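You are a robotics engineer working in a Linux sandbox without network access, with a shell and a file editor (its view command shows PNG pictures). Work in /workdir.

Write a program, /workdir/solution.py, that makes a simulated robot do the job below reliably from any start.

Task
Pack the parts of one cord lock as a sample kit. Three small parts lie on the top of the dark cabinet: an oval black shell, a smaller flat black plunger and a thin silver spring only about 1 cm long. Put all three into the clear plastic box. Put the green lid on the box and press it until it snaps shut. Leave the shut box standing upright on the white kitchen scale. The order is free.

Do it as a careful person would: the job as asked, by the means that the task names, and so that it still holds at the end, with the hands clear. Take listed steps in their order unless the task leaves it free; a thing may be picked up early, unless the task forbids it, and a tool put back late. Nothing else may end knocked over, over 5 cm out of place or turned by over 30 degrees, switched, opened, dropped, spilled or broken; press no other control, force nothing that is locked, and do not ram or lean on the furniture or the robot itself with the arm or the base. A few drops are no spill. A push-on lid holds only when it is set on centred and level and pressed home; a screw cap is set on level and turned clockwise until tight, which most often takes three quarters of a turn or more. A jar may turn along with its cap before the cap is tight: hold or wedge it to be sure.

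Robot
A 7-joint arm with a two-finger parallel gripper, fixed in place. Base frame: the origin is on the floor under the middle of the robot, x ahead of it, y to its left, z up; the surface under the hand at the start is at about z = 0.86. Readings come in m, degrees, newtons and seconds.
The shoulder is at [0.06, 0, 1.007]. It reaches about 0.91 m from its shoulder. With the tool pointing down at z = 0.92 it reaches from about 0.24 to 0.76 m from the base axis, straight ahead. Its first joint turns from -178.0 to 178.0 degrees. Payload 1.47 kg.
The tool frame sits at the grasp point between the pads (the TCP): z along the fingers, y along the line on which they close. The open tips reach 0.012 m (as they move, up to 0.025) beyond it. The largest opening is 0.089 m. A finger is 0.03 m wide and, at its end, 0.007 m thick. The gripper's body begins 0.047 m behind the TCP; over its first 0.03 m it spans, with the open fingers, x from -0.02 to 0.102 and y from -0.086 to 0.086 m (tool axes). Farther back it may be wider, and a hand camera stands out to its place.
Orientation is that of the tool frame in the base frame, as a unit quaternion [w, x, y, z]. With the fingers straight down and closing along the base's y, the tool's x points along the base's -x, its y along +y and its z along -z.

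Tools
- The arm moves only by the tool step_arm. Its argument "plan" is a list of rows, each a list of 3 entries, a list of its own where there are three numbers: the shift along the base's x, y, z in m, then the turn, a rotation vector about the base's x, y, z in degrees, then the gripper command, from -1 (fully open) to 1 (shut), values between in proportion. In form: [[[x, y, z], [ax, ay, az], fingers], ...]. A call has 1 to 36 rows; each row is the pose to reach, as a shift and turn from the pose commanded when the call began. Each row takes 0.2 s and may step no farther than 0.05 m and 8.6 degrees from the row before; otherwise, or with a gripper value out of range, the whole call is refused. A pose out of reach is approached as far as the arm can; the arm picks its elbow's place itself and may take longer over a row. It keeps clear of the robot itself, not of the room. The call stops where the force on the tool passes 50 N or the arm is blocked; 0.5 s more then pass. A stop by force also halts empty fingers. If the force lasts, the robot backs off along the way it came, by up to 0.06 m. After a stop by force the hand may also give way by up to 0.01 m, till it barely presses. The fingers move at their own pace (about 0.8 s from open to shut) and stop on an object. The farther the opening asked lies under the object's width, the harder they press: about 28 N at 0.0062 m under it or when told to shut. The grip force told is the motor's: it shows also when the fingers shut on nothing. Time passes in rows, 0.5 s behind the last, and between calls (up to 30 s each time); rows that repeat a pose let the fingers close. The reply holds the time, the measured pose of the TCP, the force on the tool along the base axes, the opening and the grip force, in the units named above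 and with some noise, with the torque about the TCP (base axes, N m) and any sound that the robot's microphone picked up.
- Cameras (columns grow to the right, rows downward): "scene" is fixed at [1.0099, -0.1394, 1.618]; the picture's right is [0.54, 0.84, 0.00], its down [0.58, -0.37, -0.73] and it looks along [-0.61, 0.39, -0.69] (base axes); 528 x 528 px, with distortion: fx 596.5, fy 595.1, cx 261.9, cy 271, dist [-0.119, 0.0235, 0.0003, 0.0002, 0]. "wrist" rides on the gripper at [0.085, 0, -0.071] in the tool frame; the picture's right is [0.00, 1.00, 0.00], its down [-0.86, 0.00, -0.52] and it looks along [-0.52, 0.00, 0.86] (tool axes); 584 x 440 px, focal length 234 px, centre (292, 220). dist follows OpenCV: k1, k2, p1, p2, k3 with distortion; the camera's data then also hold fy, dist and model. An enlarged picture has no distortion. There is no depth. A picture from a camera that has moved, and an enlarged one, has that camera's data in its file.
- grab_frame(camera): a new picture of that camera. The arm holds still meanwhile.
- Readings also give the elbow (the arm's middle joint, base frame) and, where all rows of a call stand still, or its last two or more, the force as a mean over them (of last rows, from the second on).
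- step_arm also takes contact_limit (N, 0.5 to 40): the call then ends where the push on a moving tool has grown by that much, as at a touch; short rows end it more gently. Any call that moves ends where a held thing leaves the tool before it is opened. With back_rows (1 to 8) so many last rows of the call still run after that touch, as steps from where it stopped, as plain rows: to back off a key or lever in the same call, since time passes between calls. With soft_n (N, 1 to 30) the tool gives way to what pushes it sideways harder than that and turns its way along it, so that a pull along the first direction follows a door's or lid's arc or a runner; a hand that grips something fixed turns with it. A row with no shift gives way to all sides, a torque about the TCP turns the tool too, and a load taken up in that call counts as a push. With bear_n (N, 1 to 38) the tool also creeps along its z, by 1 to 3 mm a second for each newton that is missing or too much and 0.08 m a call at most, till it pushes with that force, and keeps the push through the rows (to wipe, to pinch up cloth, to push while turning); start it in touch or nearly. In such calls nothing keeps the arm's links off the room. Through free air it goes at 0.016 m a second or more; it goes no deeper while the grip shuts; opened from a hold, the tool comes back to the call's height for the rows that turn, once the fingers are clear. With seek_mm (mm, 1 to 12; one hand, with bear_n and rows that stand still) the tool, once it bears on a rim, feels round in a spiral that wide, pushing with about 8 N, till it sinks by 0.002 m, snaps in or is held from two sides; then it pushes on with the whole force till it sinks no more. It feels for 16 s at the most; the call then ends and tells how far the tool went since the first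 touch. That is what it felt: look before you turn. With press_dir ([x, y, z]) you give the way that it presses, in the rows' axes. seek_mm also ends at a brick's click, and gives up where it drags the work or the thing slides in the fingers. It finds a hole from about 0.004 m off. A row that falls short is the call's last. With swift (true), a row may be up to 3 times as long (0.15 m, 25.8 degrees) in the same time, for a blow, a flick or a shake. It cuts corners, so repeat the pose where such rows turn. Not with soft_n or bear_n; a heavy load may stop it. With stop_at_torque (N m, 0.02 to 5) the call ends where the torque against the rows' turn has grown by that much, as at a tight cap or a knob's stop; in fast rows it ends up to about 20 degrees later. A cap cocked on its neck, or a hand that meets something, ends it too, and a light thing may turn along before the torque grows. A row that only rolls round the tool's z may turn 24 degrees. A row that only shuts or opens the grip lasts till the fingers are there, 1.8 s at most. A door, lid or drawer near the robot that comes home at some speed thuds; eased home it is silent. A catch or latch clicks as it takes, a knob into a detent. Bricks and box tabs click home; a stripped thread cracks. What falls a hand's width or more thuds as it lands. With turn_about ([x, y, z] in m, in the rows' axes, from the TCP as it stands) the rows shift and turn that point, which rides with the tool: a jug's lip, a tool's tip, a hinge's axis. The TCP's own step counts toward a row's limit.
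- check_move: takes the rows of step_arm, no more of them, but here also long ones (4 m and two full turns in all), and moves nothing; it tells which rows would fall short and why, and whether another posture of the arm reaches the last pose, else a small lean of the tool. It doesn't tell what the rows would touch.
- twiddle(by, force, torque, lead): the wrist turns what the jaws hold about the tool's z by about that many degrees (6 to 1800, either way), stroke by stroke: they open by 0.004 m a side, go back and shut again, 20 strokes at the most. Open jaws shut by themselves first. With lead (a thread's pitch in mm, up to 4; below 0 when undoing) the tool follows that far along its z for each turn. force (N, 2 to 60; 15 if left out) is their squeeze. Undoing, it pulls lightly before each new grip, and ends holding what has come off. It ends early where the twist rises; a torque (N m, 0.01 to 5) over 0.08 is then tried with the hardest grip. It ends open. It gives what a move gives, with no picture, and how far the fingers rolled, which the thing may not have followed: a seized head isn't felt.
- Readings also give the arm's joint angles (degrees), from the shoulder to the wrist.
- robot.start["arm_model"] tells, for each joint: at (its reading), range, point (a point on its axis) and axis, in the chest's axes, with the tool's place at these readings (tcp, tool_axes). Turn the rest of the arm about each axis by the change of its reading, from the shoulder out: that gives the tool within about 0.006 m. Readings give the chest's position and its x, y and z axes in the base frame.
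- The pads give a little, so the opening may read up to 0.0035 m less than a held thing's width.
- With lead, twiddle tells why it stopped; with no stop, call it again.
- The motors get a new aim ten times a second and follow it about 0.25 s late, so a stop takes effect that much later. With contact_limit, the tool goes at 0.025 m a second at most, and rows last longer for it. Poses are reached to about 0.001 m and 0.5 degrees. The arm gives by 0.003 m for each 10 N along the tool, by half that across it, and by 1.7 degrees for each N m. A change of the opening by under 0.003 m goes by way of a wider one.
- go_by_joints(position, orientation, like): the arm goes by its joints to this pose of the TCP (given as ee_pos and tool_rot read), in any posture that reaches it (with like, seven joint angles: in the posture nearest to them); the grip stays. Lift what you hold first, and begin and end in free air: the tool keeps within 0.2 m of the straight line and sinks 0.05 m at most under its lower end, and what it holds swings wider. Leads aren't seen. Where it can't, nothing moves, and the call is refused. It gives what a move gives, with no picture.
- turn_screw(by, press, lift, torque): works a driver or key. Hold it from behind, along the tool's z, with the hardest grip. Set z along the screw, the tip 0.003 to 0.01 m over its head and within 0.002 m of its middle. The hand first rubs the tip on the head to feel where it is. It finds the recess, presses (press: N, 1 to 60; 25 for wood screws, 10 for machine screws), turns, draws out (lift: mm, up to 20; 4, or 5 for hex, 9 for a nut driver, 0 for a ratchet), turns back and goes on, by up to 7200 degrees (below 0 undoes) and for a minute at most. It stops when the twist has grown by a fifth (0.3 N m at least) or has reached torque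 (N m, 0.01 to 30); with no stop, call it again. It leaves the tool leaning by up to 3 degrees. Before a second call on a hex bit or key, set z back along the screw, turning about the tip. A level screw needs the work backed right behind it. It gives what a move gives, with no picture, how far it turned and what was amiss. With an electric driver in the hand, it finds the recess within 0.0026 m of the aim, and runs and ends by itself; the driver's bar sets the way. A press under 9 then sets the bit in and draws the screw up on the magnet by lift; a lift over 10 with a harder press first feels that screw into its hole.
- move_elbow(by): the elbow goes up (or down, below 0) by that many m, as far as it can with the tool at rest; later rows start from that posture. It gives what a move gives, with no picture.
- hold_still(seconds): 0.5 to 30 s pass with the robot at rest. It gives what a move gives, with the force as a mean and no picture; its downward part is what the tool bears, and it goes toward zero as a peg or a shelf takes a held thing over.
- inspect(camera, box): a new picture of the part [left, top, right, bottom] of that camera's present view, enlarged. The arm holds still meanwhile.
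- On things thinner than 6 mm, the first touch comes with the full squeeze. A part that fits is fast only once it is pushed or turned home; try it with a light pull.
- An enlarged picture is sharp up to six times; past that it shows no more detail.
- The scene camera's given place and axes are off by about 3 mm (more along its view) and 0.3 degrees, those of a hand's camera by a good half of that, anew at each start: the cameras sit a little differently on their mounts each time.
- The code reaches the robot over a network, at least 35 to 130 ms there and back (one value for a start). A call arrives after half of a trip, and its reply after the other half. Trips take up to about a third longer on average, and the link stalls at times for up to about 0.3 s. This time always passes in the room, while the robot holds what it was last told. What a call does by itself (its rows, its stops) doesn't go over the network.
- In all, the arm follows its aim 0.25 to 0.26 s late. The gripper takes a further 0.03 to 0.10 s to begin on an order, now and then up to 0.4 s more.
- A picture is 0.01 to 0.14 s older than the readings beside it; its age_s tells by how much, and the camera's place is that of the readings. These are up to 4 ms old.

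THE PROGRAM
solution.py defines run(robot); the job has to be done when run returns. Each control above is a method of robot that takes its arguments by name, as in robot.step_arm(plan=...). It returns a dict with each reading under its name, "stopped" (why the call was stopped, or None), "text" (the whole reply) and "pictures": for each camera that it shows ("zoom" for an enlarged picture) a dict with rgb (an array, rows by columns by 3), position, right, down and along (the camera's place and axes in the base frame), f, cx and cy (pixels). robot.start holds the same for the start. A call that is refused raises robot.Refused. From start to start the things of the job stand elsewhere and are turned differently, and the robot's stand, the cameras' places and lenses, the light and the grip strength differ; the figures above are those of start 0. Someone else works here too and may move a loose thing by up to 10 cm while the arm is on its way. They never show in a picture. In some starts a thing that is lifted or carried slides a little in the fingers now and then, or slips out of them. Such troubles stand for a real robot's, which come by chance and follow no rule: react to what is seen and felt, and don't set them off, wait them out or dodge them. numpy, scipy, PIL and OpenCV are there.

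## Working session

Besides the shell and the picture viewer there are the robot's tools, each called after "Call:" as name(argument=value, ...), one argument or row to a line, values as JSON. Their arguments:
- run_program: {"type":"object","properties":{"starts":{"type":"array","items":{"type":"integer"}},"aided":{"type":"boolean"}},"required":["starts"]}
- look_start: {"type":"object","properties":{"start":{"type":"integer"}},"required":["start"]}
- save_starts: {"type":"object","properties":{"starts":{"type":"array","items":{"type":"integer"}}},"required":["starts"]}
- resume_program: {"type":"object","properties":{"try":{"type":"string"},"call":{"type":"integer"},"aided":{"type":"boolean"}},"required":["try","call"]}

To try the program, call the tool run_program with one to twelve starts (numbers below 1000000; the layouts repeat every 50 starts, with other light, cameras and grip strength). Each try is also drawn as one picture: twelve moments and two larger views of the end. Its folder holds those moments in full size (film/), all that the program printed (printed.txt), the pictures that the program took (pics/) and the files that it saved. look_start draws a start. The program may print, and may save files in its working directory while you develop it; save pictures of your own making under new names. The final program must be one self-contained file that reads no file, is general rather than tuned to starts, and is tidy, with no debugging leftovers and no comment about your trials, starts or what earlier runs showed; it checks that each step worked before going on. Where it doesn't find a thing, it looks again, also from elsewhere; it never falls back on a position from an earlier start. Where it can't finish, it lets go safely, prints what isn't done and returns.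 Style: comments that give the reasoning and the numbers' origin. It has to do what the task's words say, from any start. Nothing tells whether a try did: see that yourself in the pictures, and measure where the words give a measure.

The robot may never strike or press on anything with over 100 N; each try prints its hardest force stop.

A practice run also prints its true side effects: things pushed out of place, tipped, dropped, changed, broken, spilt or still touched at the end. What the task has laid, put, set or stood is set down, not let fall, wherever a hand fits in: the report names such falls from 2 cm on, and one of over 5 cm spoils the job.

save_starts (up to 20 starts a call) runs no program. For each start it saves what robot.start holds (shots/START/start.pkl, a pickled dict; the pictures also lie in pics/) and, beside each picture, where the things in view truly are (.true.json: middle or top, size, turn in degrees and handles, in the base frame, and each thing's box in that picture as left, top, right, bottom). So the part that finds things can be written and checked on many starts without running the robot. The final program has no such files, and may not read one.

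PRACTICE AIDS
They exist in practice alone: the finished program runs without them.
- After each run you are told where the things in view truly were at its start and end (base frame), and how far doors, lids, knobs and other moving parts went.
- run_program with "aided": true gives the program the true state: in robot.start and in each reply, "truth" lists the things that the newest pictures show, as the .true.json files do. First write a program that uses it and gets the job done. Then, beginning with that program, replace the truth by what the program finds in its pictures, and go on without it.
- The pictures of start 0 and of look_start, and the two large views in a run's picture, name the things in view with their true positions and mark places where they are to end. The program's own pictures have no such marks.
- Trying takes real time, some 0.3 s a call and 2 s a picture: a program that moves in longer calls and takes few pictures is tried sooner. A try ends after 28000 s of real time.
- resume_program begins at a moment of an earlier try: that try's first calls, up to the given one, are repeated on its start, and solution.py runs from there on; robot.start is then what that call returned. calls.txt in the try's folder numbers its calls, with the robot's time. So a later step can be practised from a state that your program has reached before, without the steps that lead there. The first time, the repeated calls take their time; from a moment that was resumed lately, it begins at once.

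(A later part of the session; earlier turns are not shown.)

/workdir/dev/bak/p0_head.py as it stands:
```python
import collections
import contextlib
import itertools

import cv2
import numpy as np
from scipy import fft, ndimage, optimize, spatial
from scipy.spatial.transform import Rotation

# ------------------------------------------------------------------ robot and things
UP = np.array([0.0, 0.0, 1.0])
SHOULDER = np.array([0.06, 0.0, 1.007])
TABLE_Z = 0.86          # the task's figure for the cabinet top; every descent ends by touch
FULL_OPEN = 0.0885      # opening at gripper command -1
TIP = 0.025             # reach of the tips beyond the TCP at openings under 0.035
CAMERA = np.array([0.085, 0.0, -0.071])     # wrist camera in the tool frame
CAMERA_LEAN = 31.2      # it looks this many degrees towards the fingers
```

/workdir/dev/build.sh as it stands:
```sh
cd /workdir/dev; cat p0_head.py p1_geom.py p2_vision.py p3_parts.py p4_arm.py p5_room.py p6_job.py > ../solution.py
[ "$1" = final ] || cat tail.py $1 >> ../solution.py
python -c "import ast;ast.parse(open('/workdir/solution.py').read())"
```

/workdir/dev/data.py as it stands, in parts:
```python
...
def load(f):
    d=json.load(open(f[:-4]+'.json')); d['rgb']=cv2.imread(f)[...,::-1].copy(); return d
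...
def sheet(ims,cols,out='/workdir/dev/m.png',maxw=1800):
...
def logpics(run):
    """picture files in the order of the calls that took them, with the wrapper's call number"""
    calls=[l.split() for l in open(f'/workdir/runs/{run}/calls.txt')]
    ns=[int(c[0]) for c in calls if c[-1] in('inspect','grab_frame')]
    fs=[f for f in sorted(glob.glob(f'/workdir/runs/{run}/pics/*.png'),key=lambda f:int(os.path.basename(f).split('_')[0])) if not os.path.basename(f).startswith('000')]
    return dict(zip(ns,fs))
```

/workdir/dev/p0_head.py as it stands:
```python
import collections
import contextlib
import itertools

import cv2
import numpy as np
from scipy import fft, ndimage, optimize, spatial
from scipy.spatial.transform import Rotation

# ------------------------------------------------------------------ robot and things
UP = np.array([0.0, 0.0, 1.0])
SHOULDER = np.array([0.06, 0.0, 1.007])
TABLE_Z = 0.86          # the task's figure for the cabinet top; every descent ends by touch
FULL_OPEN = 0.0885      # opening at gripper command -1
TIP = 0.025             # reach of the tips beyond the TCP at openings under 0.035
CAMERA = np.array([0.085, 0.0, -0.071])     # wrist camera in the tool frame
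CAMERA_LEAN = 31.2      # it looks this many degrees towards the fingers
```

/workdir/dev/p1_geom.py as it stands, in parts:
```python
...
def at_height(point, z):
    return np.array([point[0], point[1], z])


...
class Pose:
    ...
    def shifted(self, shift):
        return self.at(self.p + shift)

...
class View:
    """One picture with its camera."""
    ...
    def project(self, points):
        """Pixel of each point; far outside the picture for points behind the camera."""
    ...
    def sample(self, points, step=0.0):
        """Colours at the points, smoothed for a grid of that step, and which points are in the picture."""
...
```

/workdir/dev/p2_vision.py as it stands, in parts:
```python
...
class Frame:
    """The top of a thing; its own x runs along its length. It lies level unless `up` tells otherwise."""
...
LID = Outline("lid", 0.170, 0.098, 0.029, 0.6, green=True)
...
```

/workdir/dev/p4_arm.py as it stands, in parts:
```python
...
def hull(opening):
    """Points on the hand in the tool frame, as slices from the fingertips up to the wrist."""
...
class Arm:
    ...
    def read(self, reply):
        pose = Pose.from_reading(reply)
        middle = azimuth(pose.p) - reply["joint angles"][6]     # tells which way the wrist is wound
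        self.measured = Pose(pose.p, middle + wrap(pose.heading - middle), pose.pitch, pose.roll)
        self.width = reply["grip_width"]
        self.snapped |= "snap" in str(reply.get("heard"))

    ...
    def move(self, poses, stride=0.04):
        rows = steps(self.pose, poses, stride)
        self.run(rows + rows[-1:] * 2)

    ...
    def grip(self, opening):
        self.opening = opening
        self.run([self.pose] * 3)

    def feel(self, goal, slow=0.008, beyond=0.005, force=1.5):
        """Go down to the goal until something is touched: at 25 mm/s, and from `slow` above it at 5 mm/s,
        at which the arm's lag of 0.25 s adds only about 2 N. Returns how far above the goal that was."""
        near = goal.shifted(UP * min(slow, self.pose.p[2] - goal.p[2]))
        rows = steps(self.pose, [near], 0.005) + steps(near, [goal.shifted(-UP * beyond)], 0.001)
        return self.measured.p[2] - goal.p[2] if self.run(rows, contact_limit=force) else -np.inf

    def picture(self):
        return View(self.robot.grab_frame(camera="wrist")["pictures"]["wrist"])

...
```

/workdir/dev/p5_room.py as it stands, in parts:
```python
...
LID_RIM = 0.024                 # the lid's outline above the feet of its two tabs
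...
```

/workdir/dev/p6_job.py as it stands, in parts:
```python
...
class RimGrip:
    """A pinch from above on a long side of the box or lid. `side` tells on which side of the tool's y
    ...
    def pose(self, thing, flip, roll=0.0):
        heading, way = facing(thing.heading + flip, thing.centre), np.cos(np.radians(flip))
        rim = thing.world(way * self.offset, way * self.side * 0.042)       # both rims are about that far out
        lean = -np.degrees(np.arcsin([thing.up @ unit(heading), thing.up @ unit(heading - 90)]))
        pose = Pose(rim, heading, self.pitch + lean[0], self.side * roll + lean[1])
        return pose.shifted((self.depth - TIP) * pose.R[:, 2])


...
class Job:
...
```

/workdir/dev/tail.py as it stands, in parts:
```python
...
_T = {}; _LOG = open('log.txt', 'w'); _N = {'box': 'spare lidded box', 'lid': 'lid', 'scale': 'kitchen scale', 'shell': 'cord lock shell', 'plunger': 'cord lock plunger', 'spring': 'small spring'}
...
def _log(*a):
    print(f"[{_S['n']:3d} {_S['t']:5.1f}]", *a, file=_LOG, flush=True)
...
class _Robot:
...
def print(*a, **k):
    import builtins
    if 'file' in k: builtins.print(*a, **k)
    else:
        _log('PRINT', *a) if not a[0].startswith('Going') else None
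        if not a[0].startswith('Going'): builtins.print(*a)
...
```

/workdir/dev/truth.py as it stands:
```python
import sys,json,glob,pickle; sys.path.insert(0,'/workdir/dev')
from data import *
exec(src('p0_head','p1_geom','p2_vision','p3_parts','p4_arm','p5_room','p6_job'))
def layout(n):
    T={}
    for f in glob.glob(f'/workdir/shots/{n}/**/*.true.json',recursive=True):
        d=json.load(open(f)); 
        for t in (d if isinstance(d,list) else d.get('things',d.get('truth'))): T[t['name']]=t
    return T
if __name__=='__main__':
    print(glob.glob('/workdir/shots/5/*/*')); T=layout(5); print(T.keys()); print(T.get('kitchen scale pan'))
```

```bash
cd /workdir; echo == 19; awk '/FETCH_LID/{f=1} f' runs/032_start19/log.txt | grep "feel\|grip 0.0000\|refine lid" | cut -c1-150 | head -22; echo == 5;  awk '/FETCH_LID/{f=1} f' runs/032_start5/log.txt | grep -v "match\|box\|scale\|LET_GO\|contents" | cut -c1-150 | head -50
```

```text
== 19
[ 83 186.2]   refine lid 0.97 (0.3489,0.0094,0.8829) h0.0 170.0x98.0  err along -1.1 across -0.6 yaw 0.0 tilt 0 z [0.87, 0.887]
[ 83 186.2]   refine lid 0.97 (0.3488,0.0094,0.8832) h0.0 170.0x98.0  err along -1.2 across -0.6 yaw 0.0 tilt 0 z [0.87, 0.887]
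[ 83 186.2]   refine lid 0.00 (0.3453,0.0127,0.9445) h3.0 170.0x98.0  err along -4.6 across 3.0 yaw 3.0 tilt 0 z [0.87, 0.887]
[ 85 189.2]   refine lid 0.86 (0.3486,0.0090,0.8836) h-0.0 170.0x98.0  err along -1.4 across -1.0 yaw -0.0 tilt 0 z [0.87, 0.887]
[ 86 193.8]   feel -0.2 xy err 0.2 at (0.3487,0.0514,0.9078) h0.2 p0.1 r0.0 w 0.0299
[ 88 196.5]   grip 0.0000 -> 0.0
[ 98 215.6]   refine lid 0.89 (0.3500,0.0133,0.8837) h1.1 170.0x98.0  err along -1.0 across -0.6 yaw 0.1 tilt 0 z [0.87, 0.887]
[ 98 215.6]   refine lid 0.91 (0.3500,0.0133,0.8837) h1.1 170.0x98.0  err along -1.0 across -0.6 yaw 0.1 tilt 0 z [0.87, 0.887]
[ 98 215.6]   refine lid 0.00 (0.3414,0.0119,0.9445) h3.0 170.0x98.0  err along -9.7 across -1.6 yaw 2.0 tilt 0 z [0.87, 0.887]
[ 98 215.6]   refine lid 1.00 (0.3500,0.0136,0.8840) h1.1 170.0x98.0  err along -1.1 across -0.6 yaw 0.1 tilt 0 z [0.87, 0.887]
[ 98 215.6]   refine lid 0.95 (0.3500,0.0135,0.8838) h1.1 170.0x98.0  err along -1.0 across -0.6 yaw 0.1 tilt 0 z [0.87, 0.887]
[ 98 215.6]   refine lid 0.94 (0.3500,0.0136,0.8839) h1.1 170.0x98.0  err along -1.0 across -0.6 yaw 0.1 tilt 0 z [0.87, 0.887]
[100 218.5]   refine lid 0.86 (0.3497,0.0137,0.8835) h1.1 170.0x98.0  err along -1.3 across -0.3 yaw 0.1 tilt 0 z [0.87, 0.887]
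[101 223.4]   feel 0.0 xy err 0.5 at (0.3504,-0.0290,0.9080) h1.3 p0.0 r-0.0 w 0.0301
[103 226.1]   grip 0.0000 -> 0.0001
[113 243.3]   refine lid 0.95 (0.3504,0.0123,0.8833) h1.3 170.0x98.0  err along -0.7 across -0.7 yaw 0.3 tilt 0 z [0.87, 0.887]
[113 243.3]   refine lid 0.95 (0.3503,0.0123,0.8833) h1.3 170.0x98.0  err along -0.7 across -0.7 yaw 0.3 tilt 0 z [0.87, 0.887]
[113 243.3]   refine lid 0.00 (0.3425,0.0133,0.9445) h6.0 170.0x98.0  err along -8.4 across 1.2 yaw 5.0 tilt 0 z [0.87, 0.887]
[115 246.1]   refine lid 0.86 (0.3493,0.0124,0.8838) h1.2 170.0x98.0  err along -1.7 across -0.5 yaw 0.2 tilt 0 z [0.87, 0.887]
[116 250.6]   feel -0.2 xy err 0.5 at (0.3494,0.0548,0.9078) h1.3 p0.1 r0.1 w 0.03
[118 253.6]   grip 0.0000 -> 0.0
[136 285.0]   refine lid 0.95 (0.3501,0.0125,0.8833) h1.0 170.0x98.0  err along -0.9 across -0.5 yaw -0.0 tilt 0 z [0.87, 0.887]
== 5
[ 97 220.4] FETCH_LID 
[101 228.2]   refine lid 1.00 (0.3238,0.2435,0.8841) h45.0 170.0x98.0  err along 1.6 across 0.5 yaw 0.0 tilt 0 z [0.87, 0.887]
[101 228.2]   refine lid 1.00 (0.3239,0.2435,0.8839) h45.0 170.0x98.0  err along 1.7 across 0.4 yaw 0.0 tilt 0 z [0.87, 0.887]
[101 228.2]   refine lid 1.00 (0.3239,0.2436,0.8839) h45.0 170.0x98.0  err along 1.8 across 0.5 yaw -0.0 tilt 0 z [0.87, 0.887]
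[103 231.2]   CHECK lid
[103 231.2]   refine lid 0.84 (0.3244,0.2428,0.8847) h44.9 170.0x98.0  err along 1.5 across -0.4 yaw -0.1 tilt 0 z [0.87, 0.887]
[104 236.0]   feel -0.3 xy err 0.7 at (0.2948,0.2731,0.9077) h44.8 p0.0 r-0.0 w 0.0304
[106 238.9]   grip 0.0000 -> 0.0
[106 238.9] MISHAP the fingers hold nothing
[107 240.3]   grip 0.0100 -> 0.01
[112 249.1] FETCH_LID 
[116 258.7]   refine lid 1.00 (0.3231,0.2460,0.8844) h46.3 170.0x98.0  err along 1.5 across -0.1 yaw 0.3 tilt 0 z [0.87, 0.887]
[116 258.7]   refine lid 0.42 (0.3218,0.2458,0.8889) h46.3 170.0x98.0  err along 0.4 across 0.7 yaw 0.3 tilt 0 z [0.87, 0.887]
[116 258.7]   refine lid 1.00 (0.3233,0.2462,0.8840) h46.3 170.0x98.0  err along 1.7 across -0.1 yaw 0.3 tilt 0 z [0.87, 0.887]
[118 261.7]   CHECK lid
[118 261.7]   refine lid 0.81 (0.3228,0.2459,0.8848) h46.2 170.0x98.0  err along 1.2 across 0.1 yaw 0.2 tilt 0 z [0.87, 0.887]
[119 266.5]   feel -0.1 xy err 0.1 at (0.3535,0.2171,0.9079) h46.3 p0.2 r0.1 w 0.0297
[121 269.4]   grip 0.0000 -> 0.0
[121 269.4] MISHAP the fingers hold nothing
[122 270.8]   grip 0.0100 -> 0.0098
[127 280.0] FETCH_LID 
[131 287.8]   refine lid 1.00 (0.3192,0.2495,0.8839) h46.1 170.0x98.0  err along 0.5 across 0.2 yaw 0.1 tilt 0 z [0.87, 0.887]
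[131 287.8]   refine lid 1.00 (0.3192,0.2495,0.8839) h46.1 170.0x98.0  err along 0.5 across 0.2 yaw 0.1 tilt 0 z [0.87, 0.887]
[131 287.8]   refine lid 1.00 (0.3193,0.2496,0.8837) h46.1 170.0x98.0  err along 0.7 across 0.2 yaw 0.1 tilt 0 z [0.87, 0.887]
[133 290.8]   CHECK lid
[133 290.8]   refine lid 0.86 (0.3200,0.2491,0.8847) h46.0 170.0x98.0  err along 0.7 across -0.6 yaw -0.0 tilt 0 z [0.87, 0.887]
[134 295.7]   feel 0.0 xy err 0.3 at (0.2889,0.2783,0.9080) h46.1 p-0.0 r0.1 w 0.0301
[136 298.8]   grip 0.0000 -> 0.0
[136 298.8] MISHAP the fingers hold nothing
[137 300.2]   grip 0.0100 -> 0.01
[140 307.1] cabinet (0.4262,0.4014,0.8600) h315.5 923.6x535.0
[144 314.4] clutter 0.92 496 [(35, 10), (35, 15), (35, 20), (40, -15), (40, -10), (40, -5), (40, 10), (40, 15), (40, 20), (40, 25), (45, -15), (45, -1
[150 321.6] FETCH_LID 
[154 331.2]   refine lid 1.00 (0.3197,0.2497,0.8844) h46.2 170.0x98.0  err along 1.0 across 0.0 yaw 0.2 tilt 0 z [0.87, 0.887]
[154 331.2]   refine lid 0.42 (0.3188,0.2497,0.8872) h46.1 170.0x98.0  err along 0.4 across 0.6 yaw 0.1 tilt 0 z [0.87, 0.887]
[154 331.2]   refine lid 0.83 (0.3200,0.2501,0.8834) h46.2 170.0x98.0  err along 1.5 across 0.0 yaw 0.2 tilt 0 z [0.87, 0.887]
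[156 334.6]   CHECK lid
[156 334.6]   refine lid 0.80 (0.3196,0.2500,0.8850) h46.1 170.0x98.0  err along 1.1 across 0.3 yaw 0.1 tilt 0 z [0.87, 0.887]
[157 339.4]   feel 0.0 xy err 0.4 at (0.3497,0.2209,0.9080) h46.2 p0.1 r0.2 w 0.0302
[159 342.3]   grip 0.0000 -> 0.0
[159 342.3] MISHAP the fingers hold nothing
[160 343.7]   grip 0.0100 -> 0.0102
[165 352.9] FETCH_LID 
[169 360.5]   refine lid 1.00 (0.3141,0.2553,0.8842) h45.9 170.0x98.0  err along 1.0 across -0.6 yaw -0.1 tilt 0 z [0.87, 0.887]
[169 360.5]   refine lid 0.48 (0.3140,0.2555,0.8849) h45.9 170.0x98.0  err along 1.0 across -0.4 yaw -0.1 tilt 0 z [0.87, 0.887]
[169 360.5]   refine lid 0.00 (0.3047,0.2447,0.9445) h45.0 170.0x98.0  err along -13.1 across -1.4 yaw -1.0 tilt 0 z [0.87, 0.887]
[171 363.5]   CHECK lid
[171 363.5]   refine lid 0.84 (0.3143,0.2550,0.8848) h45.8 170.0x98.0  err along 0.9 across -1.0 yaw -0.2 tilt 0 z [0.87, 0.887]
[172 368.5]   feel -0.1 xy err 0.8 at (0.2847,0.2848,0.9079) h45.6 p0.1 r0.2 w 0.0299
[174 371.4]   grip 0.0000 -> 0.0121
```

```bash
cd /workdir/dev; cat > x_lid.py <<'EOF'

def _variants(robot):
    robot = _Robot(robot); job = Job(robot); arm, room = job.arm, job.room
    def lid():
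        arm.picture(); t = _T['lid']
        return Frame(at_height(t['centre'], TABLE_Z + LID_RIM), t['yaw'], LID.length, LID.width)
    def state(tag):
        arm.picture(); t = _T['lid']; _log('   RES', tag, 'w', arm.width, t['centre'], t['tilt'], t['foot_top_z'], 'z', round(arm.measured.p[2], 4))
    arm.opening = 0.03
    arm.rise(0.02)
    h0 = arm.pose.heading
    for rise, asks in VARIANTS:
        L = lid(); flip = 180 * round((h0 - L.heading) / 180)
        side = np.sign((L.centre - arm.pose.p) @ arm.pose.R[:, 1])
        pick = RimGrip(side, 0.001).pose(L, flip)
        arm.move([pick.shifted(UP * 0.012)], 0.01)
        arm.feel(pick, slow=0.012, beyond=0.012)
        arm.rise(rise)
        _log('VARIANT', rise, asks)
        for a in asks:
            arm.grip(a); state(f'ask {a}')
        if arm.width > 0.008:
            try:
                z = arm.pose; arm.rise(0.02); state('lifted'); arm.feel(z, slow=0.01)
            except Mishap: pass
        arm.grip(0.03); arm.rise(0.02)
VARIANTS = [(0.0003, [0.0]), (-0.0002, [0.0]), (-0.001, [0.0]), (0.0003, [0.013, 0.0095, 0.006, 0.0]), (0.0003, [0.0105]), (0.0003, [0.009]), (0.0003, [0.007]), (-0.0005, [0.009])]
run = _variants
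EOF
bash build.sh x_lid.py
```

```text
(no output)
```

Call:
resume_program(
  try="032_start19",
  call=86,
  aided=true,
)

```text
start 19: the program ran to its end; ended at 309 s after 86 calls; force stops 0; side effects: none; picture: runs/034_start19/film.png
truly, at the start (base frame, m): cord lock shell middle [0.466, -0.008, 0.863], turned -127.0 degrees; spare lidded box middle [0.695, -0.089, 0.89], turned -42.0 degrees; cord lock plunger middle [0.334, 0.342, 0.862], turned -23.0 degrees; kitchen scale pan top [0.658, 0.32, 0.878], turned -90.0 degrees; mug middle [0.468, -0.36, 0.907], turned 0.0 degrees; lid middle [0.35, 0.01, 0.878], turned 0.0 degrees; flask cup middle [0.68, -0.33, 1.092], turned 0.0 degrees; vacuum flask middle [0.68, -0.33, 0.986], turned 0.0 degrees; right cabinet drawer middle [0.432, -0.264, 0.735], slid to 0.0 (shut 0.0, open 0.32)
truly, at the end (base frame, m): cord lock shell middle [0.637, 0.339, 0.885], turned 175.0 degrees; spare lidded box middle [0.635, 0.316, 0.908], turned 93.0 degrees; cord lock plunger middle [0.641, 0.291, 0.884], turned 2.0 degrees; kitchen scale pan top [0.658, 0.32, 0.878], turned -90.0 degrees; lid middle [0.352, -0.016, 0.878], turned 0.0 degrees; middle cabinet drawer middle [0.432, 0.03, 0.735], slid to 0.0 (shut 0.0, open 0.32); kitchen scale tare button middle [0.554, 0.265, 0.879], slid to -0.0 (shut 0.0, open 0.002); left cabinet drawer middle [0.432, 0.324, 0.735], slid to 0.0 (shut 0.0, open 0.32); right cabinet drawer middle [0.432, -0.264, 0.735], slid to 0.0 (shut 0.0, open 0.32); kitchen scale middle [0.64, 0.32, 0.869], turned -90.0 degrees; mug middle [0.468, -0.36, 0.907], turned 0.0 degrees
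truly, parts that move: right cabinet drawer slides from 0 (shut) to 320 (open) mm: 0 at the start, 0 to 0 on the way, 0 at the end; kitchen scale tare button slides from 0 (shut) to 2 (open) mm: -0 at the start, -0 to -0 on the way, -0 at the end; left cabinet drawer slides from 0 (shut) to 320 (open) mm: 0 at the start, 0 to 0 on the way, 0 at the end; middle cabinet drawer slides from 0 (shut) to 320 (open) mm: 0 at the start, 0 to 0 on the way, 0 at the end
```

```bash
cd /workdir; d=$(ls -d runs/* | tail -1); echo $d; grep "VARIANT\|RES\|MISHAP\|Error" $d/log.txt | cut -c1-130
```

```text
runs/034_start19
[  5 201.0] VARIANT 0.0003 [0.0]
[  7 202.6]    RES ask 0.0 w 0.0117 [0.35, 0.01, 0.879] 0 [0.87, 0.887] z 0.9081
[  9 204.1]    RES lifted w 0.0117 [0.349, 0.009, 0.898] 0 [0.889, 0.907] z 0.928
[ 16 216.3] VARIANT -0.0002 [0.0]
[ 18 217.8]    RES ask 0.0 w 0.0 [0.35, 0.013, 0.883] 12 [0.865, 0.902] z 0.908
[ 24 226.8] VARIANT -0.001 [0.0]
[ 26 228.4]    RES ask 0.0 w 0.0001 [0.35, 0.015, 0.884] 16 [0.863, 0.906] z 0.9067
[ 32 237.3] VARIANT 0.0003 [0.013, 0.0095, 0.006, 0.0]
[ 34 238.7]    RES ask 0.013 w 0.0131 [0.351, 0.012, 0.882] 10 [0.866, 0.899] z 0.908
[ 36 239.9]    RES ask 0.0095 w 0.01 [0.351, 0.011, 0.882] 9 [0.866, 0.899] z 0.9081
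[ 38 241.5]    RES ask 0.006 w 0.006 [0.351, 0.009, 0.882] 10 [0.866, 0.899] z 0.9081
[ 40 242.9]    RES ask 0.0 w 0.0 [0.351, 0.012, 0.883] 11 [0.865, 0.9] z 0.9082
[ 46 252.0] VARIANT 0.0003 [0.0105]
[ 48 253.5]    RES ask 0.0105 w 0.0107 [0.351, 0.01, 0.882] 9 [0.866, 0.898] z 0.9082
[ 50 255.1]    RES lifted w 0.0107 [0.351, 0.007, 0.878] 0 [0.87, 0.887] z 0.9277
[ 57 267.8] VARIANT 0.0003 [0.009]
[ 59 269.6]    RES ask 0.009 w 0.0121 [0.351, -0.005, 0.878] 0 [0.87, 0.887] z 0.9082
[ 61 271.0]    RES lifted w 0.0121 [0.351, -0.005, 0.899] 0 [0.89, 0.907] z 0.9289
[ 68 283.5] VARIANT 0.0003 [0.007]
[ 70 285.3]    RES ask 0.007 w 0.0118 [0.351, -0.006, 0.878] 0 [0.87, 0.887] z 0.9088
[ 72 286.7]    RES lifted w 0.0118 [0.351, -0.006, 0.898] 0 [0.89, 0.907] z 0.9289
[ 79 298.8] VARIANT -0.0005 [0.009]
[ 81 300.3]    RES ask 0.009 w 0.0081 [0.351, -0.003, 0.883] 12 [0.865, 0.901] z 0.9073
[ 83 301.7]    RES lifted w 0.0081 [0.351, -0.006, 0.878] 0 [0.87, 0.887] z 0.9277
```

```bash
cd /workdir/dev; python - <<'EOF'
s=open('x_lid.py').read()
s=s.replace("for rise, asks in VARIANTS:","for rise, bias in VARIANTS:\n        asks=[0.0]")
s=s.replace("arm.rise(rise)\n        _log('VARIANT', rise, asks)","arm.move([arm.pose.shifted(UP * rise + side * bias * pick.R[:, 1])], 0.01)\n        _log('VARIANT', rise, bias, L.centre.round(3))")
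s=s[:s.index('VARIANTS = ')]+"VARIANTS = [(r, b) for r in (-0.0002, 0.0003, 0.0008, 0.0014) for b in (-0.003, 0.002, 0.006)]\nrun = _variants\n"
s=s.replace("arm.picture(); t = _T['lid']; _log('   RES'","tag == 'lifted' and arm.picture(); t = _T['lid']; _log('   RES'")
open('x_lid.py','w').write(s)
EOF
bash build.sh x_lid.py
```

```text
(no output)
```

Call:
resume_program(
  try="032_start19",
  call=86,
  aided=true,
)

```text
start 19: the program ran to its end; ended at 373 s after 118 calls; force stops 0; side effects: none; picture: runs/035_start19/film.png
truly, at the start (base frame, m): cord lock shell middle [0.466, -0.008, 0.863], turned -127.0 degrees; spare lidded box middle [0.695, -0.089, 0.89], turned -42.0 degrees; cord lock plunger middle [0.334, 0.342, 0.862], turned -23.0 degrees; kitchen scale pan top [0.658, 0.32, 0.878], turned -90.0 degrees; mug middle [0.468, -0.36, 0.907], turned 0.0 degrees; lid middle [0.35, 0.01, 0.878], turned 0.0 degrees; flask cup middle [0.68, -0.33, 1.092], turned 0.0 degrees; vacuum flask middle [0.68, -0.33, 0.986], turned 0.0 degrees; right cabinet drawer middle [0.432, -0.264, 0.735], slid to 0.0 (shut 0.0, open 0.32)
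truly, at the end (base frame, m): cord lock shell middle [0.637, 0.339, 0.885], turned 175.0 degrees; spare lidded box middle [0.635, 0.316, 0.908], turned 93.0 degrees; cord lock plunger middle [0.641, 0.291, 0.884], turned 2.0 degrees; kitchen scale pan top [0.658, 0.32, 0.878], turned -90.0 degrees; lid middle [0.353, -0.028, 0.878], turned -1.0 degrees; middle cabinet drawer middle [0.432, 0.03, 0.735], slid to 0.0 (shut 0.0, open 0.32); kitchen scale tare button middle [0.554, 0.265, 0.879], slid to -0.0 (shut 0.0, open 0.002); right cabinet drawer middle [0.432, -0.264, 0.735], slid to 0.0 (shut 0.0, open 0.32); left cabinet drawer middle [0.432, 0.324, 0.735], slid to 0.0 (shut 0.0, open 0.32); mug middle [0.468, -0.36, 0.907], turned 0.0 degrees; kitchen scale middle [0.64, 0.32, 0.869], turned -90.0 degrees
truly, parts that move: right cabinet drawer slides from 0 (shut) to 320 (open) mm: 0 at the start, 0 to 0 on the way, 0 at the end; middle cabinet drawer slides from 0 (shut) to 320 (open) mm: 0 at the start, 0 to 0 on the way, 0 at the end; kitchen scale tare button slides from 0 (shut) to 2 (open) mm: -0 at the start, -0 to -0 on the way, -0 at the end; left cabinet drawer slides from 0 (shut) to 320 (open) mm: 0 at the start, 0 to 0 on the way, 0 at the end
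```

```bash
cd /workdir; d=$(ls -d runs/* | tail -1); echo $d; grep "VARIANT\|RES\|MISHAP\|Error" $d/log.txt | cut -c12-130 | sed 's/RES ask 0.0 \(w [0-9.]*\).* z/\1 z/' | tr '\n' ' ' | sed 's/VARIANT/\nV/g; s/  */ /g'
```

```text
runs/035_start19
 
V -0.0002 -0.003 [0.35 0.01 0.884] w 0.0117 z 0.9082 RES lifted w 0.0117 [0.349, 0.013, 0.898] 0 [0.889, 0.906] z 0.9272 
V -0.0002 0.002 [0.35 0.012 0.884] w 0.012 z 0.908 RES lifted w 0.012 [0.35, 0.009, 0.897] 0 [0.889, 0.906] z 0.9273 
V -0.0002 0.006 [0.351 0.009 0.884] w 0.0121 z 0.9083 RES lifted w 0.0121 [0.35, 0.003, 0.898] 0 [0.889, 0.906] z 0.9274 
V 0.0003 -0.003 [0.352 0.002 0.884] w 0.012 z 0.9086 RES lifted w 0.012 [0.351, 0.004, 0.898] 0 [0.89, 0.907] z 0.9282 
V 0.0003 0.002 [0.351 0.003 0.884] w 0.012 z 0.9085 RES lifted w 0.012 [0.351, 0.001, 0.898] 0 [0.889, 0.906] z 0.9279 
V 0.0003 0.006 [0.352 0.001 0.884] w 0.0123 z 0.9083 RES lifted w 0.0123 [0.352, -0.006, 0.898] 0 [0.889, 0.906] z 0.9275 
V 0.0008 -0.003 [ 0.353 -0.006 0.884] w 0.0118 z 0.909 RES lifted w 0.0118 [0.352, -0.005, 0.897] 0 [0.889, 0.906] z 0.9281 
V 0.0008 0.002 [ 0.353 -0.004 0.884] w 0.0121 z 0.9092 RES lifted w 0.0121 [0.353, -0.007, 0.899] 0 [0.89, 0.907] z 0.9293 
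V 0.0008 0.006 [ 0.353 -0.007 0.884] w 0.0118 z 0.9092 RES lifted w 0.0118 [0.354, -0.013, 0.899] 0 [0.89, 0.907] z 0.9295 
V 0.0014 -0.003 [ 0.354 -0.014 0.884] w 0.0121 z 0.9089 RES lifted w 0.0121 [0.353, -0.012, 0.898] 0 [0.89, 0.907] z 0.9288 
V 0.0014 0.002 [ 0.354 -0.012 0.884] w 0.012 z 0.9095 RES lifted w 0.012 [0.352, -0.015, 0.9] 0 [0.891, 0.908] z 0.9306 
V 0.0014 0.006 [ 0.353 -0.015 0.884] w 0.0 z 0.9101 
```

```bash
cd /workdir; grep -v "match\|refine\|LET_GO\|CHECK" runs/032_start15/log.txt | cut -c1-175 | head -60
```

```text
[  3   6.2] cabinet (0.5100,0.4875,0.8600) h0.0 670.0x520.0
[  7  12.0] clutter 0.92 280 [(25, 5), (25, 10), (30, 5), (30, 10), (35, 5), (35, 10), (40, 5), (40, 10)]
[ 11  17.2] MOVE_BOX 
[ 15  26.0]   grip 0.0000 -> 0.0073
[ 18  36.6]   feel 1.9 xy err 0.4 at (0.4003,0.5463,0.9372) h0.2 p25.0 r-5.9 w 0.0073
[ 19  38.2]   grip 0.0300 -> 0.0302
[ 24  45.9] contents set()
[ 26  49.7]   parts
[ 28  53.0]   parts [shell (0.5125,0.2461,0.8630) h167.5 23.2x15.7 err along 1.1 across -2.9 yaw 5.5 t] [plunger (0.4263,0.3485,0.8630) h146.4 17.4x12.7 err along 2.8 across -
[ 30  56.5]   parts [spring (0.4926,0.4589,0.8630) h109.2 13.5x4.5 err along 1.9 across -0.2 yaw 0.2 t]
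[ 30  56.5] PACK spring
[ 30  56.5]   part_grip (0.4918,0.4582,0.8889) h39.2 p24.0 r0.0 open 0.023 skew -70
[ 32  63.8]   feel 0.2 xy err 0.3 at (0.4916,0.4584,0.8891) h39.4 p23.8 r-0.2 w 0.023
[ 33  65.4]   TRUTH moved small spring [0.493, 0.457, 0.861] -> [0.509, 0.528, 0.861] 58.0 164
[ 33  65.4]   grip 0.0000 -> 0.0
[ 33  65.4] MISHAP the fingers hold nothing
[ 34  66.8]   grip 0.0100 -> 0.0101
[ 39  75.0] contents set()
[ 41  77.5]   parts
[ 43  80.2]   parts [shell (0.5128,0.2447,0.8630) h166.1 23.2x15.8 err along 0.6 across -1.6 yaw 4.1 t]
[ 43  80.2] PACK shell
[ 43  80.2]   part_grip (0.5128,0.2447,0.8850) h-13.9 p0.0 r0.0 open 0.032 skew -0
[ 45  89.0]   feel 0.0 xy err 0.1 at (0.5128,0.2448,0.8850) h-13.7 p-0.0 r-0.2 w 0.0322
[ 46  90.6]   grip 0.0000 -> 0.0154
[ 49 105.2]   feel 1.2 xy err 0.4 at (0.3711,0.5902,0.9090) h92.7 p7.9 r0.0 w 0.0154
[ 50 106.6]   grip 0.0224 -> 0.0227
[ 55 113.8] contents {'shell'}
[ 57 116.9]   parts [plunger (0.4273,0.3475,0.8630) h147.8 17.0x12.4 err along 1.4 across -0.9 yaw -0.2 ]
[ 57 116.9] PACK plunger
[ 57 116.9]   part_grip (0.4273,0.3475,0.8850) h-32.2 p0.0 r0.0 open 0.028 skew 0
[ 59 126.2]   feel -0.1 xy err 0.2 at (0.4271,0.3474,0.8849) h-32.0 p-0.1 r0.0 w 0.0289
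[ 60 127.8]   grip 0.0000 -> 0.0116
[ 64 141.2]   feel 1.2 xy err 0.4 at (0.4206,0.5921,0.9090) h92.7 p7.8 r0.0 w 0.0116
[ 65 142.6]   grip 0.0186 -> 0.0189
[ 70 150.0] contents {'shell', 'plunger'}
[ 72 153.8]   parts
[ 74 157.1]   parts
[ 76 160.4]   parts
[ 78 163.5]   parts
[ 80 168.0]   parts
[ 82 171.3]   parts [spring (0.5079,0.5307,0.8630) h147.3 13.5x4.0 err along 3.2 across -1.1 yaw -0.7 ]
[ 84 174.6]   parts [spring (0.5091,0.5301,0.8630) h147.9 13.1x3.6 err along 1.9 across -1.3 yaw -0.1 ]
[ 84 174.6] PACK spring
[ 84 174.6]   part_grip (0.5095,0.5319,0.8884) h77.9 p18.0 r0.0 open 0.023 skew -70
[ 86 181.9]   feel 0.3 xy err 1.1 at (0.5094,0.5308,0.8887) h77.8 p17.9 r0.1 w 0.0228
[ 87 183.5]   grip 0.0000 -> 0.0
[ 87 183.5] MISHAP the fingers hold nothing
[ 88 185.1]   grip 0.0100 -> 0.0099
[ 93 193.4] contents {'shell', 'plunger'}
[ 95 195.7]   parts [spring (0.5052,0.5316,0.8630) h135.1 12.9x3.3 err along 1.7 across -0.6 yaw 0.1 t]
[ 95 195.7] PACK spring
[ 95 195.7]   part_grip (0.5048,0.5306,0.8889) h65.1 p24.0 r0.0 open 0.029 skew -70
[ 97 201.2]   feel 12.1 xy err 0.5 at (0.5044,0.5309,0.9010) h65.0 p24.1 r-0.3 w 0.0287
[ 97 201.2] MISHAP the fingers did not come down beside the spring
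[ 98 202.6]   grip 0.0387 -> 0.0389
[103 210.5] contents {'shell', 'plunger'}
[105 212.9]   parts [spring (0.5053,0.5317,0.8630) h135.2 12.9x3.7 err along 1.7 across -0.7 yaw 0.2 t]
[105 212.9] PACK spring
[105 212.9]   part_grip (0.5048,0.5307,0.8889) h65.2 p24.0 r0.0 open 0.029 skew -70
[107 219.1]   feel 5.7 xy err 0.6 at (0.5054,0.5309,0.8946) h65.2 p24.0 r-0.1 w 0.0301
```

```bash
cd /workdir/dev; python - <<'EOF'
from truth import *
L=logpics('032_start15')
ims=[load(L[n])['rgb'] for n in (3,30,84)]
ims.append(cv2.imread(sorted(glob.glob('/workdir/runs/032_start15/film/*'))[-1])[...,::-1])
sheet(ims,2,maxw=1200)
EOF
```

```text
(no output)
```

View /workdir/dev/m.png

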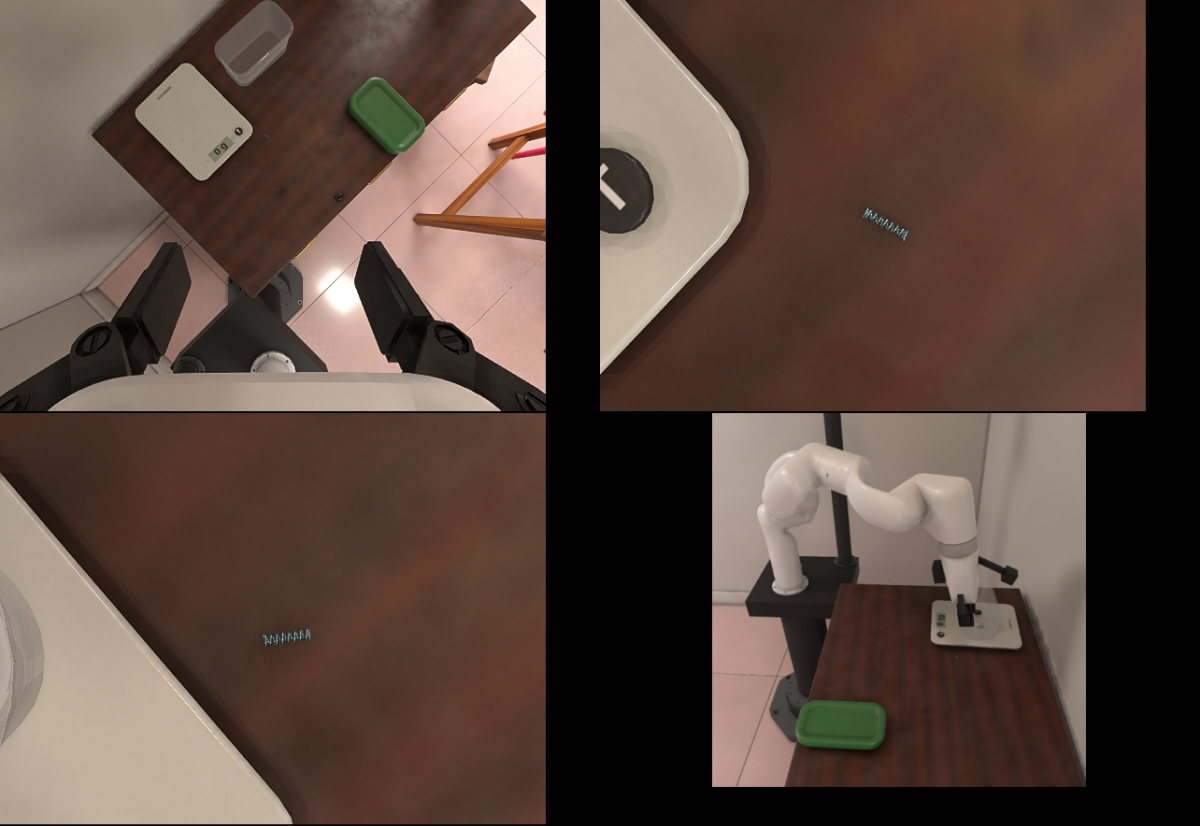

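```bash
cd /workdir/dev; cat > x_hull.py <<'EOF'

def run(robot):
    import pickle
    v = View(robot.start['pictures']['scene']); out = []
    p = v.position + 0.72 * v.axes[2] + 0.05 * v.axes[1]
    for x in (-v.axes[2], v.axes[0]):
        z = v.axes[1]; R = np.column_stack([x, np.cross(z, x), z]); q = Rotation.from_matrix(R).as_quat()
        robot.go_by_joints(position=p.tolist(), orientation=[q[3], *q[:3]])
        for g in (0.45, -1) if len(out) == 0 else (0.45,):
            robot.step_arm(plan=[[[0, 0, 0], [0, 0, 0], g]] * 4)
            u, w = v.project(p - 0.07 * z)
            r = robot.inspect(camera='scene', box=[int(u - 115), int(w - 115), int(u + 115), int(w + 115)])
            out.append((r['pictures']['zoom'], r['ee_pos'], r['tool_rot'], r['grip_width']))
    pickle.dump(out, open('hull.pkl', 'wb'))
EOF
bash build.sh x_hull.py; grep -l spring e*.py | head; ls ../runs | head -30 | tr '\n' ' '
```

```text
e12.py
003_start0 004_start14 004_start21 004_start6 005_start0 006_start0 007_start0 008_start0 009_start0 010_start1 010_start10 010_start12 010_start16 010_start19 010_start2 010_start3 010_start4 010_start5 010_start7 010_start8 010_start9 011_start0 012_start0 013_start0 014_start0 015_start0 016_start0 017_start0 018_start0 019_start0 
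```

Call:
run_program(
  starts=[0],
  aided=true,
)

```text
start 0: the program crashed; ended at 6 s after 3 calls; force stops 0; side effects: none; picture: runs/036_start0/film.png
truly, at the start (base frame, m): cord lock shell middle [0.32, 0.202, 0.863], turned 152.0 degrees; spare lidded box middle [0.639, 0.226, 0.89], turned 142.0 degrees; cord lock plunger middle [0.424, 0.358, 0.862], turned 102.0 degrees; kitchen scale pan top [0.478, 0.523, 0.878], turned -45.0 degrees; lid middle [0.479, 0.086, 0.878], turned 45.0 degrees
truly, at the end (base frame, m): cord lock shell middle [0.32, 0.202, 0.863], turned 152.0 degrees; spare lidded box middle [0.639, 0.226, 0.89], turned 142.0 degrees; cord lock plunger middle [0.424, 0.358, 0.862], turned 102.0 degrees; small spring middle [0.355, 0.161, 0.861], turned 93.0 degrees; kitchen scale pan top [0.478, 0.523, 0.878], turned -45.0 degrees; lid middle [0.479, 0.086, 0.878], turned 45.0 degrees; flask cup middle [0.926, 0.106, 1.092], turned 45.0 degrees; vacuum flask middle [0.926, 0.106, 0.986], turned 45.0 degrees; mug middle [0.824, -0.092, 0.907], turned 45.0 degrees; kitchen scale tare button middle [0.443, 0.411, 0.879], slid to -0.0 (shut 0.0, open 0.002)
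truly, parts that move: middle cabinet drawer slides from 0 (shut) to 320 (open) mm: 0 at the start, 0 to 0 on the way, 0 at the end; kitchen scale tare button slides from 0 (shut) to 2 (open) mm: -0 at the start, -0 to -0 on the way, -0 at the end; right cabinet drawer slides from 0 (shut) to 320 (open) mm: 0 at the start, 0 to 0 on the way, 0 at the end
Traceback (most recent call last):
  File "solution.py", line 1309, in run
    out.append((r['pictures']['zoom'], r['ee_pos'], r['tool_rot'], r['grip_width']))
                                       ~^^^^^^^^^^
KeyError: 'ee_pos'
```

```bash
cd /workdir/dev; python - <<'EOF'
from truth import *
d=sorted(glob.glob('/workdir/runs/*'))[-1]
out=pickle.load(open(d+'/hull.pkl','rb')); ims=[]
for k,(pic,p,q,w) in enumerate(out):
    R=Rotation.from_quat([*q[1:],q[0]]).as_matrix(); v=View(pic)
    a,z=np.meshgrid(np.arange(-0.12,0.13,0.0005),np.arange(-0.2,0.04,0.0005))
    pts=np.array(p)+a[...,None]*R[:,1 if k<2 else 0]+z[...,None]*R[:,2]
    im=np.ascontiguousarray(np.clip(255*(v.sample(pts)[0]/255)**0.6,0,255).astype('u1'))
    for t in np.arange(-0.12,0.13,0.02):
        c=int(round((t+0.12)/0.0005)); im[::3,min(c,im.shape[1]-1)]=(255,0,0); cv2.putText(im,f'{t*100:.0f}',(c,470),0,0.4,(0,0,255))
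    for t in np.arange(-0.2,0.04,0.02):
        c=int(round((t+0.2)/0.0005)); im[min(c,im.shape[0]-1),::3]=(255,0,0); cv2.putText(im,f'{t*100:.0f}',(0,c),0,0.4,(0,0,255))
    ims.append(im); print(w)
sheet(ims,3)
EOF
```

```text
Traceback (most recent call last):
  File "<stdin>", line 3, in <module>
FileNotFoundError: [Errno 2] No such file or directory: '/workdir/runs/036_start0/hull.pkl'
```

View /workdir/dev/m.png

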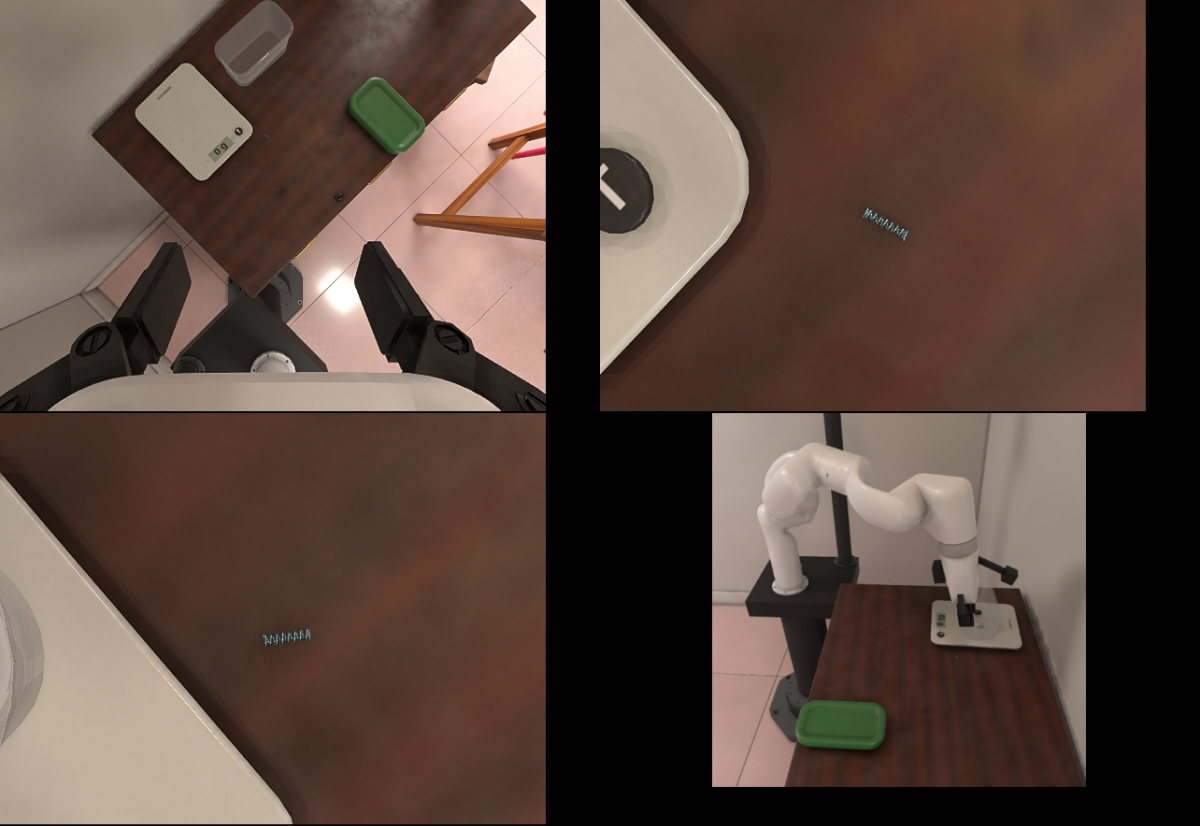

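```bash
cd /workdir/dev; sed -i "s/            robot.step_arm(plan/            s = robot.step_arm(plan/; s/r\['ee_pos'\], r\['tool_rot'\], r\['grip_width'\]/s['ee_pos'], s['tool_rot'], s['grip_width']/" x_hull.py; bash build.sh x_hull.py
cat > t_hull.py <<'EOF'
from truth import *
d=sorted(glob.glob('/workdir/runs/*/hull.pkl'))[-1]
out=pickle.load(open(d,'rb')); ims=[]
for k,(pic,p,q,w) in enumerate(out):
    R=Rotation.from_quat([*q[1:],q[0]]).as_matrix(); v=View(pic)
    a,z=np.meshgrid(np.arange(-0.12,0.13,0.0005),np.arange(-0.2,0.04,0.0005))
    pts=np.array(p)+a[...,None]*R[:,1 if k<2 else 0]+z[...,None]*R[:,2]
    im=np.ascontiguousarray(np.clip(255*(v.sample(pts)[0]/255)**0.6,0,255).astype('u1'))
    for t in np.arange(-0.12,0.13,0.02):
        c=int(round((t+0.12)/0.0005)); im[::3,min(c,im.shape[1]-1)]=(255,0,0); cv2.putText(im,f'{t*100:.0f}',(c,470),0,0.4,(0,0,255))
    for t in np.arange(-0.2,0.04,0.02):
        c=int(round((t+0.2)/0.0005)); im[min(c,im.shape[0]-1),::3]=(255,0,0); cv2.putText(im,f'{t*100:.0f}',(0,c),0,0.4,(0,0,255))
    ims.append(im); print(w)
sheet(ims,3)
EOF
```

```text
(no output)
```

Call:
run_program(
  starts=[0],
  aided=true,
)

```text
start 0: the program ran to its end; ended at 12 s after 8 calls; force stops 0; side effects: none; picture: runs/037_start0/film.png
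truly, at the start (base frame, m): cord lock shell middle [0.32, 0.202, 0.863], turned 152.0 degrees; spare lidded box middle [0.639, 0.226, 0.89], turned 142.0 degrees; cord lock plunger middle [0.424, 0.358, 0.862], turned 102.0 degrees; kitchen scale pan top [0.478, 0.523, 0.878], turned -45.0 degrees; lid middle [0.479, 0.086, 0.878], turned 45.0 degrees
truly, at the end (base frame, m): cord lock shell middle [0.32, 0.202, 0.863], turned 152.0 degrees; spare lidded box middle [0.639, 0.226, 0.89], turned 142.0 degrees; cord lock plunger middle [0.424, 0.358, 0.862], turned 102.0 degrees; small spring middle [0.355, 0.161, 0.861], turned 93.0 degrees; kitchen scale pan top [0.478, 0.523, 0.878], turned -45.0 degrees; lid middle [0.479, 0.086, 0.878], turned 45.0 degrees; flask cup middle [0.926, 0.106, 1.092], turned 45.0 degrees; vacuum flask middle [0.926, 0.106, 0.986], turned 45.0 degrees; mug middle [0.824, -0.092, 0.907], turned 45.0 degrees; kitchen scale tare button middle [0.443, 0.411, 0.879], slid to -0.0 (shut 0.0, open 0.002)
truly, parts that move: middle cabinet drawer slides from 0 (shut) to 320 (open) mm: 0 at the start, 0 to 0 on the way, 0 at the end; kitchen scale tare button slides from 0 (shut) to 2 (open) mm: -0 at the start, -0 to -0 on the way, -0 at the end; right cabinet drawer slides from 0 (shut) to 320 (open) mm: 0 at the start, 0 to 0 on the way, 0 at the end
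```

```bash
cd /workdir/dev; python t_hull.py
```

```text
0.0248
0.0885
0.0247
```

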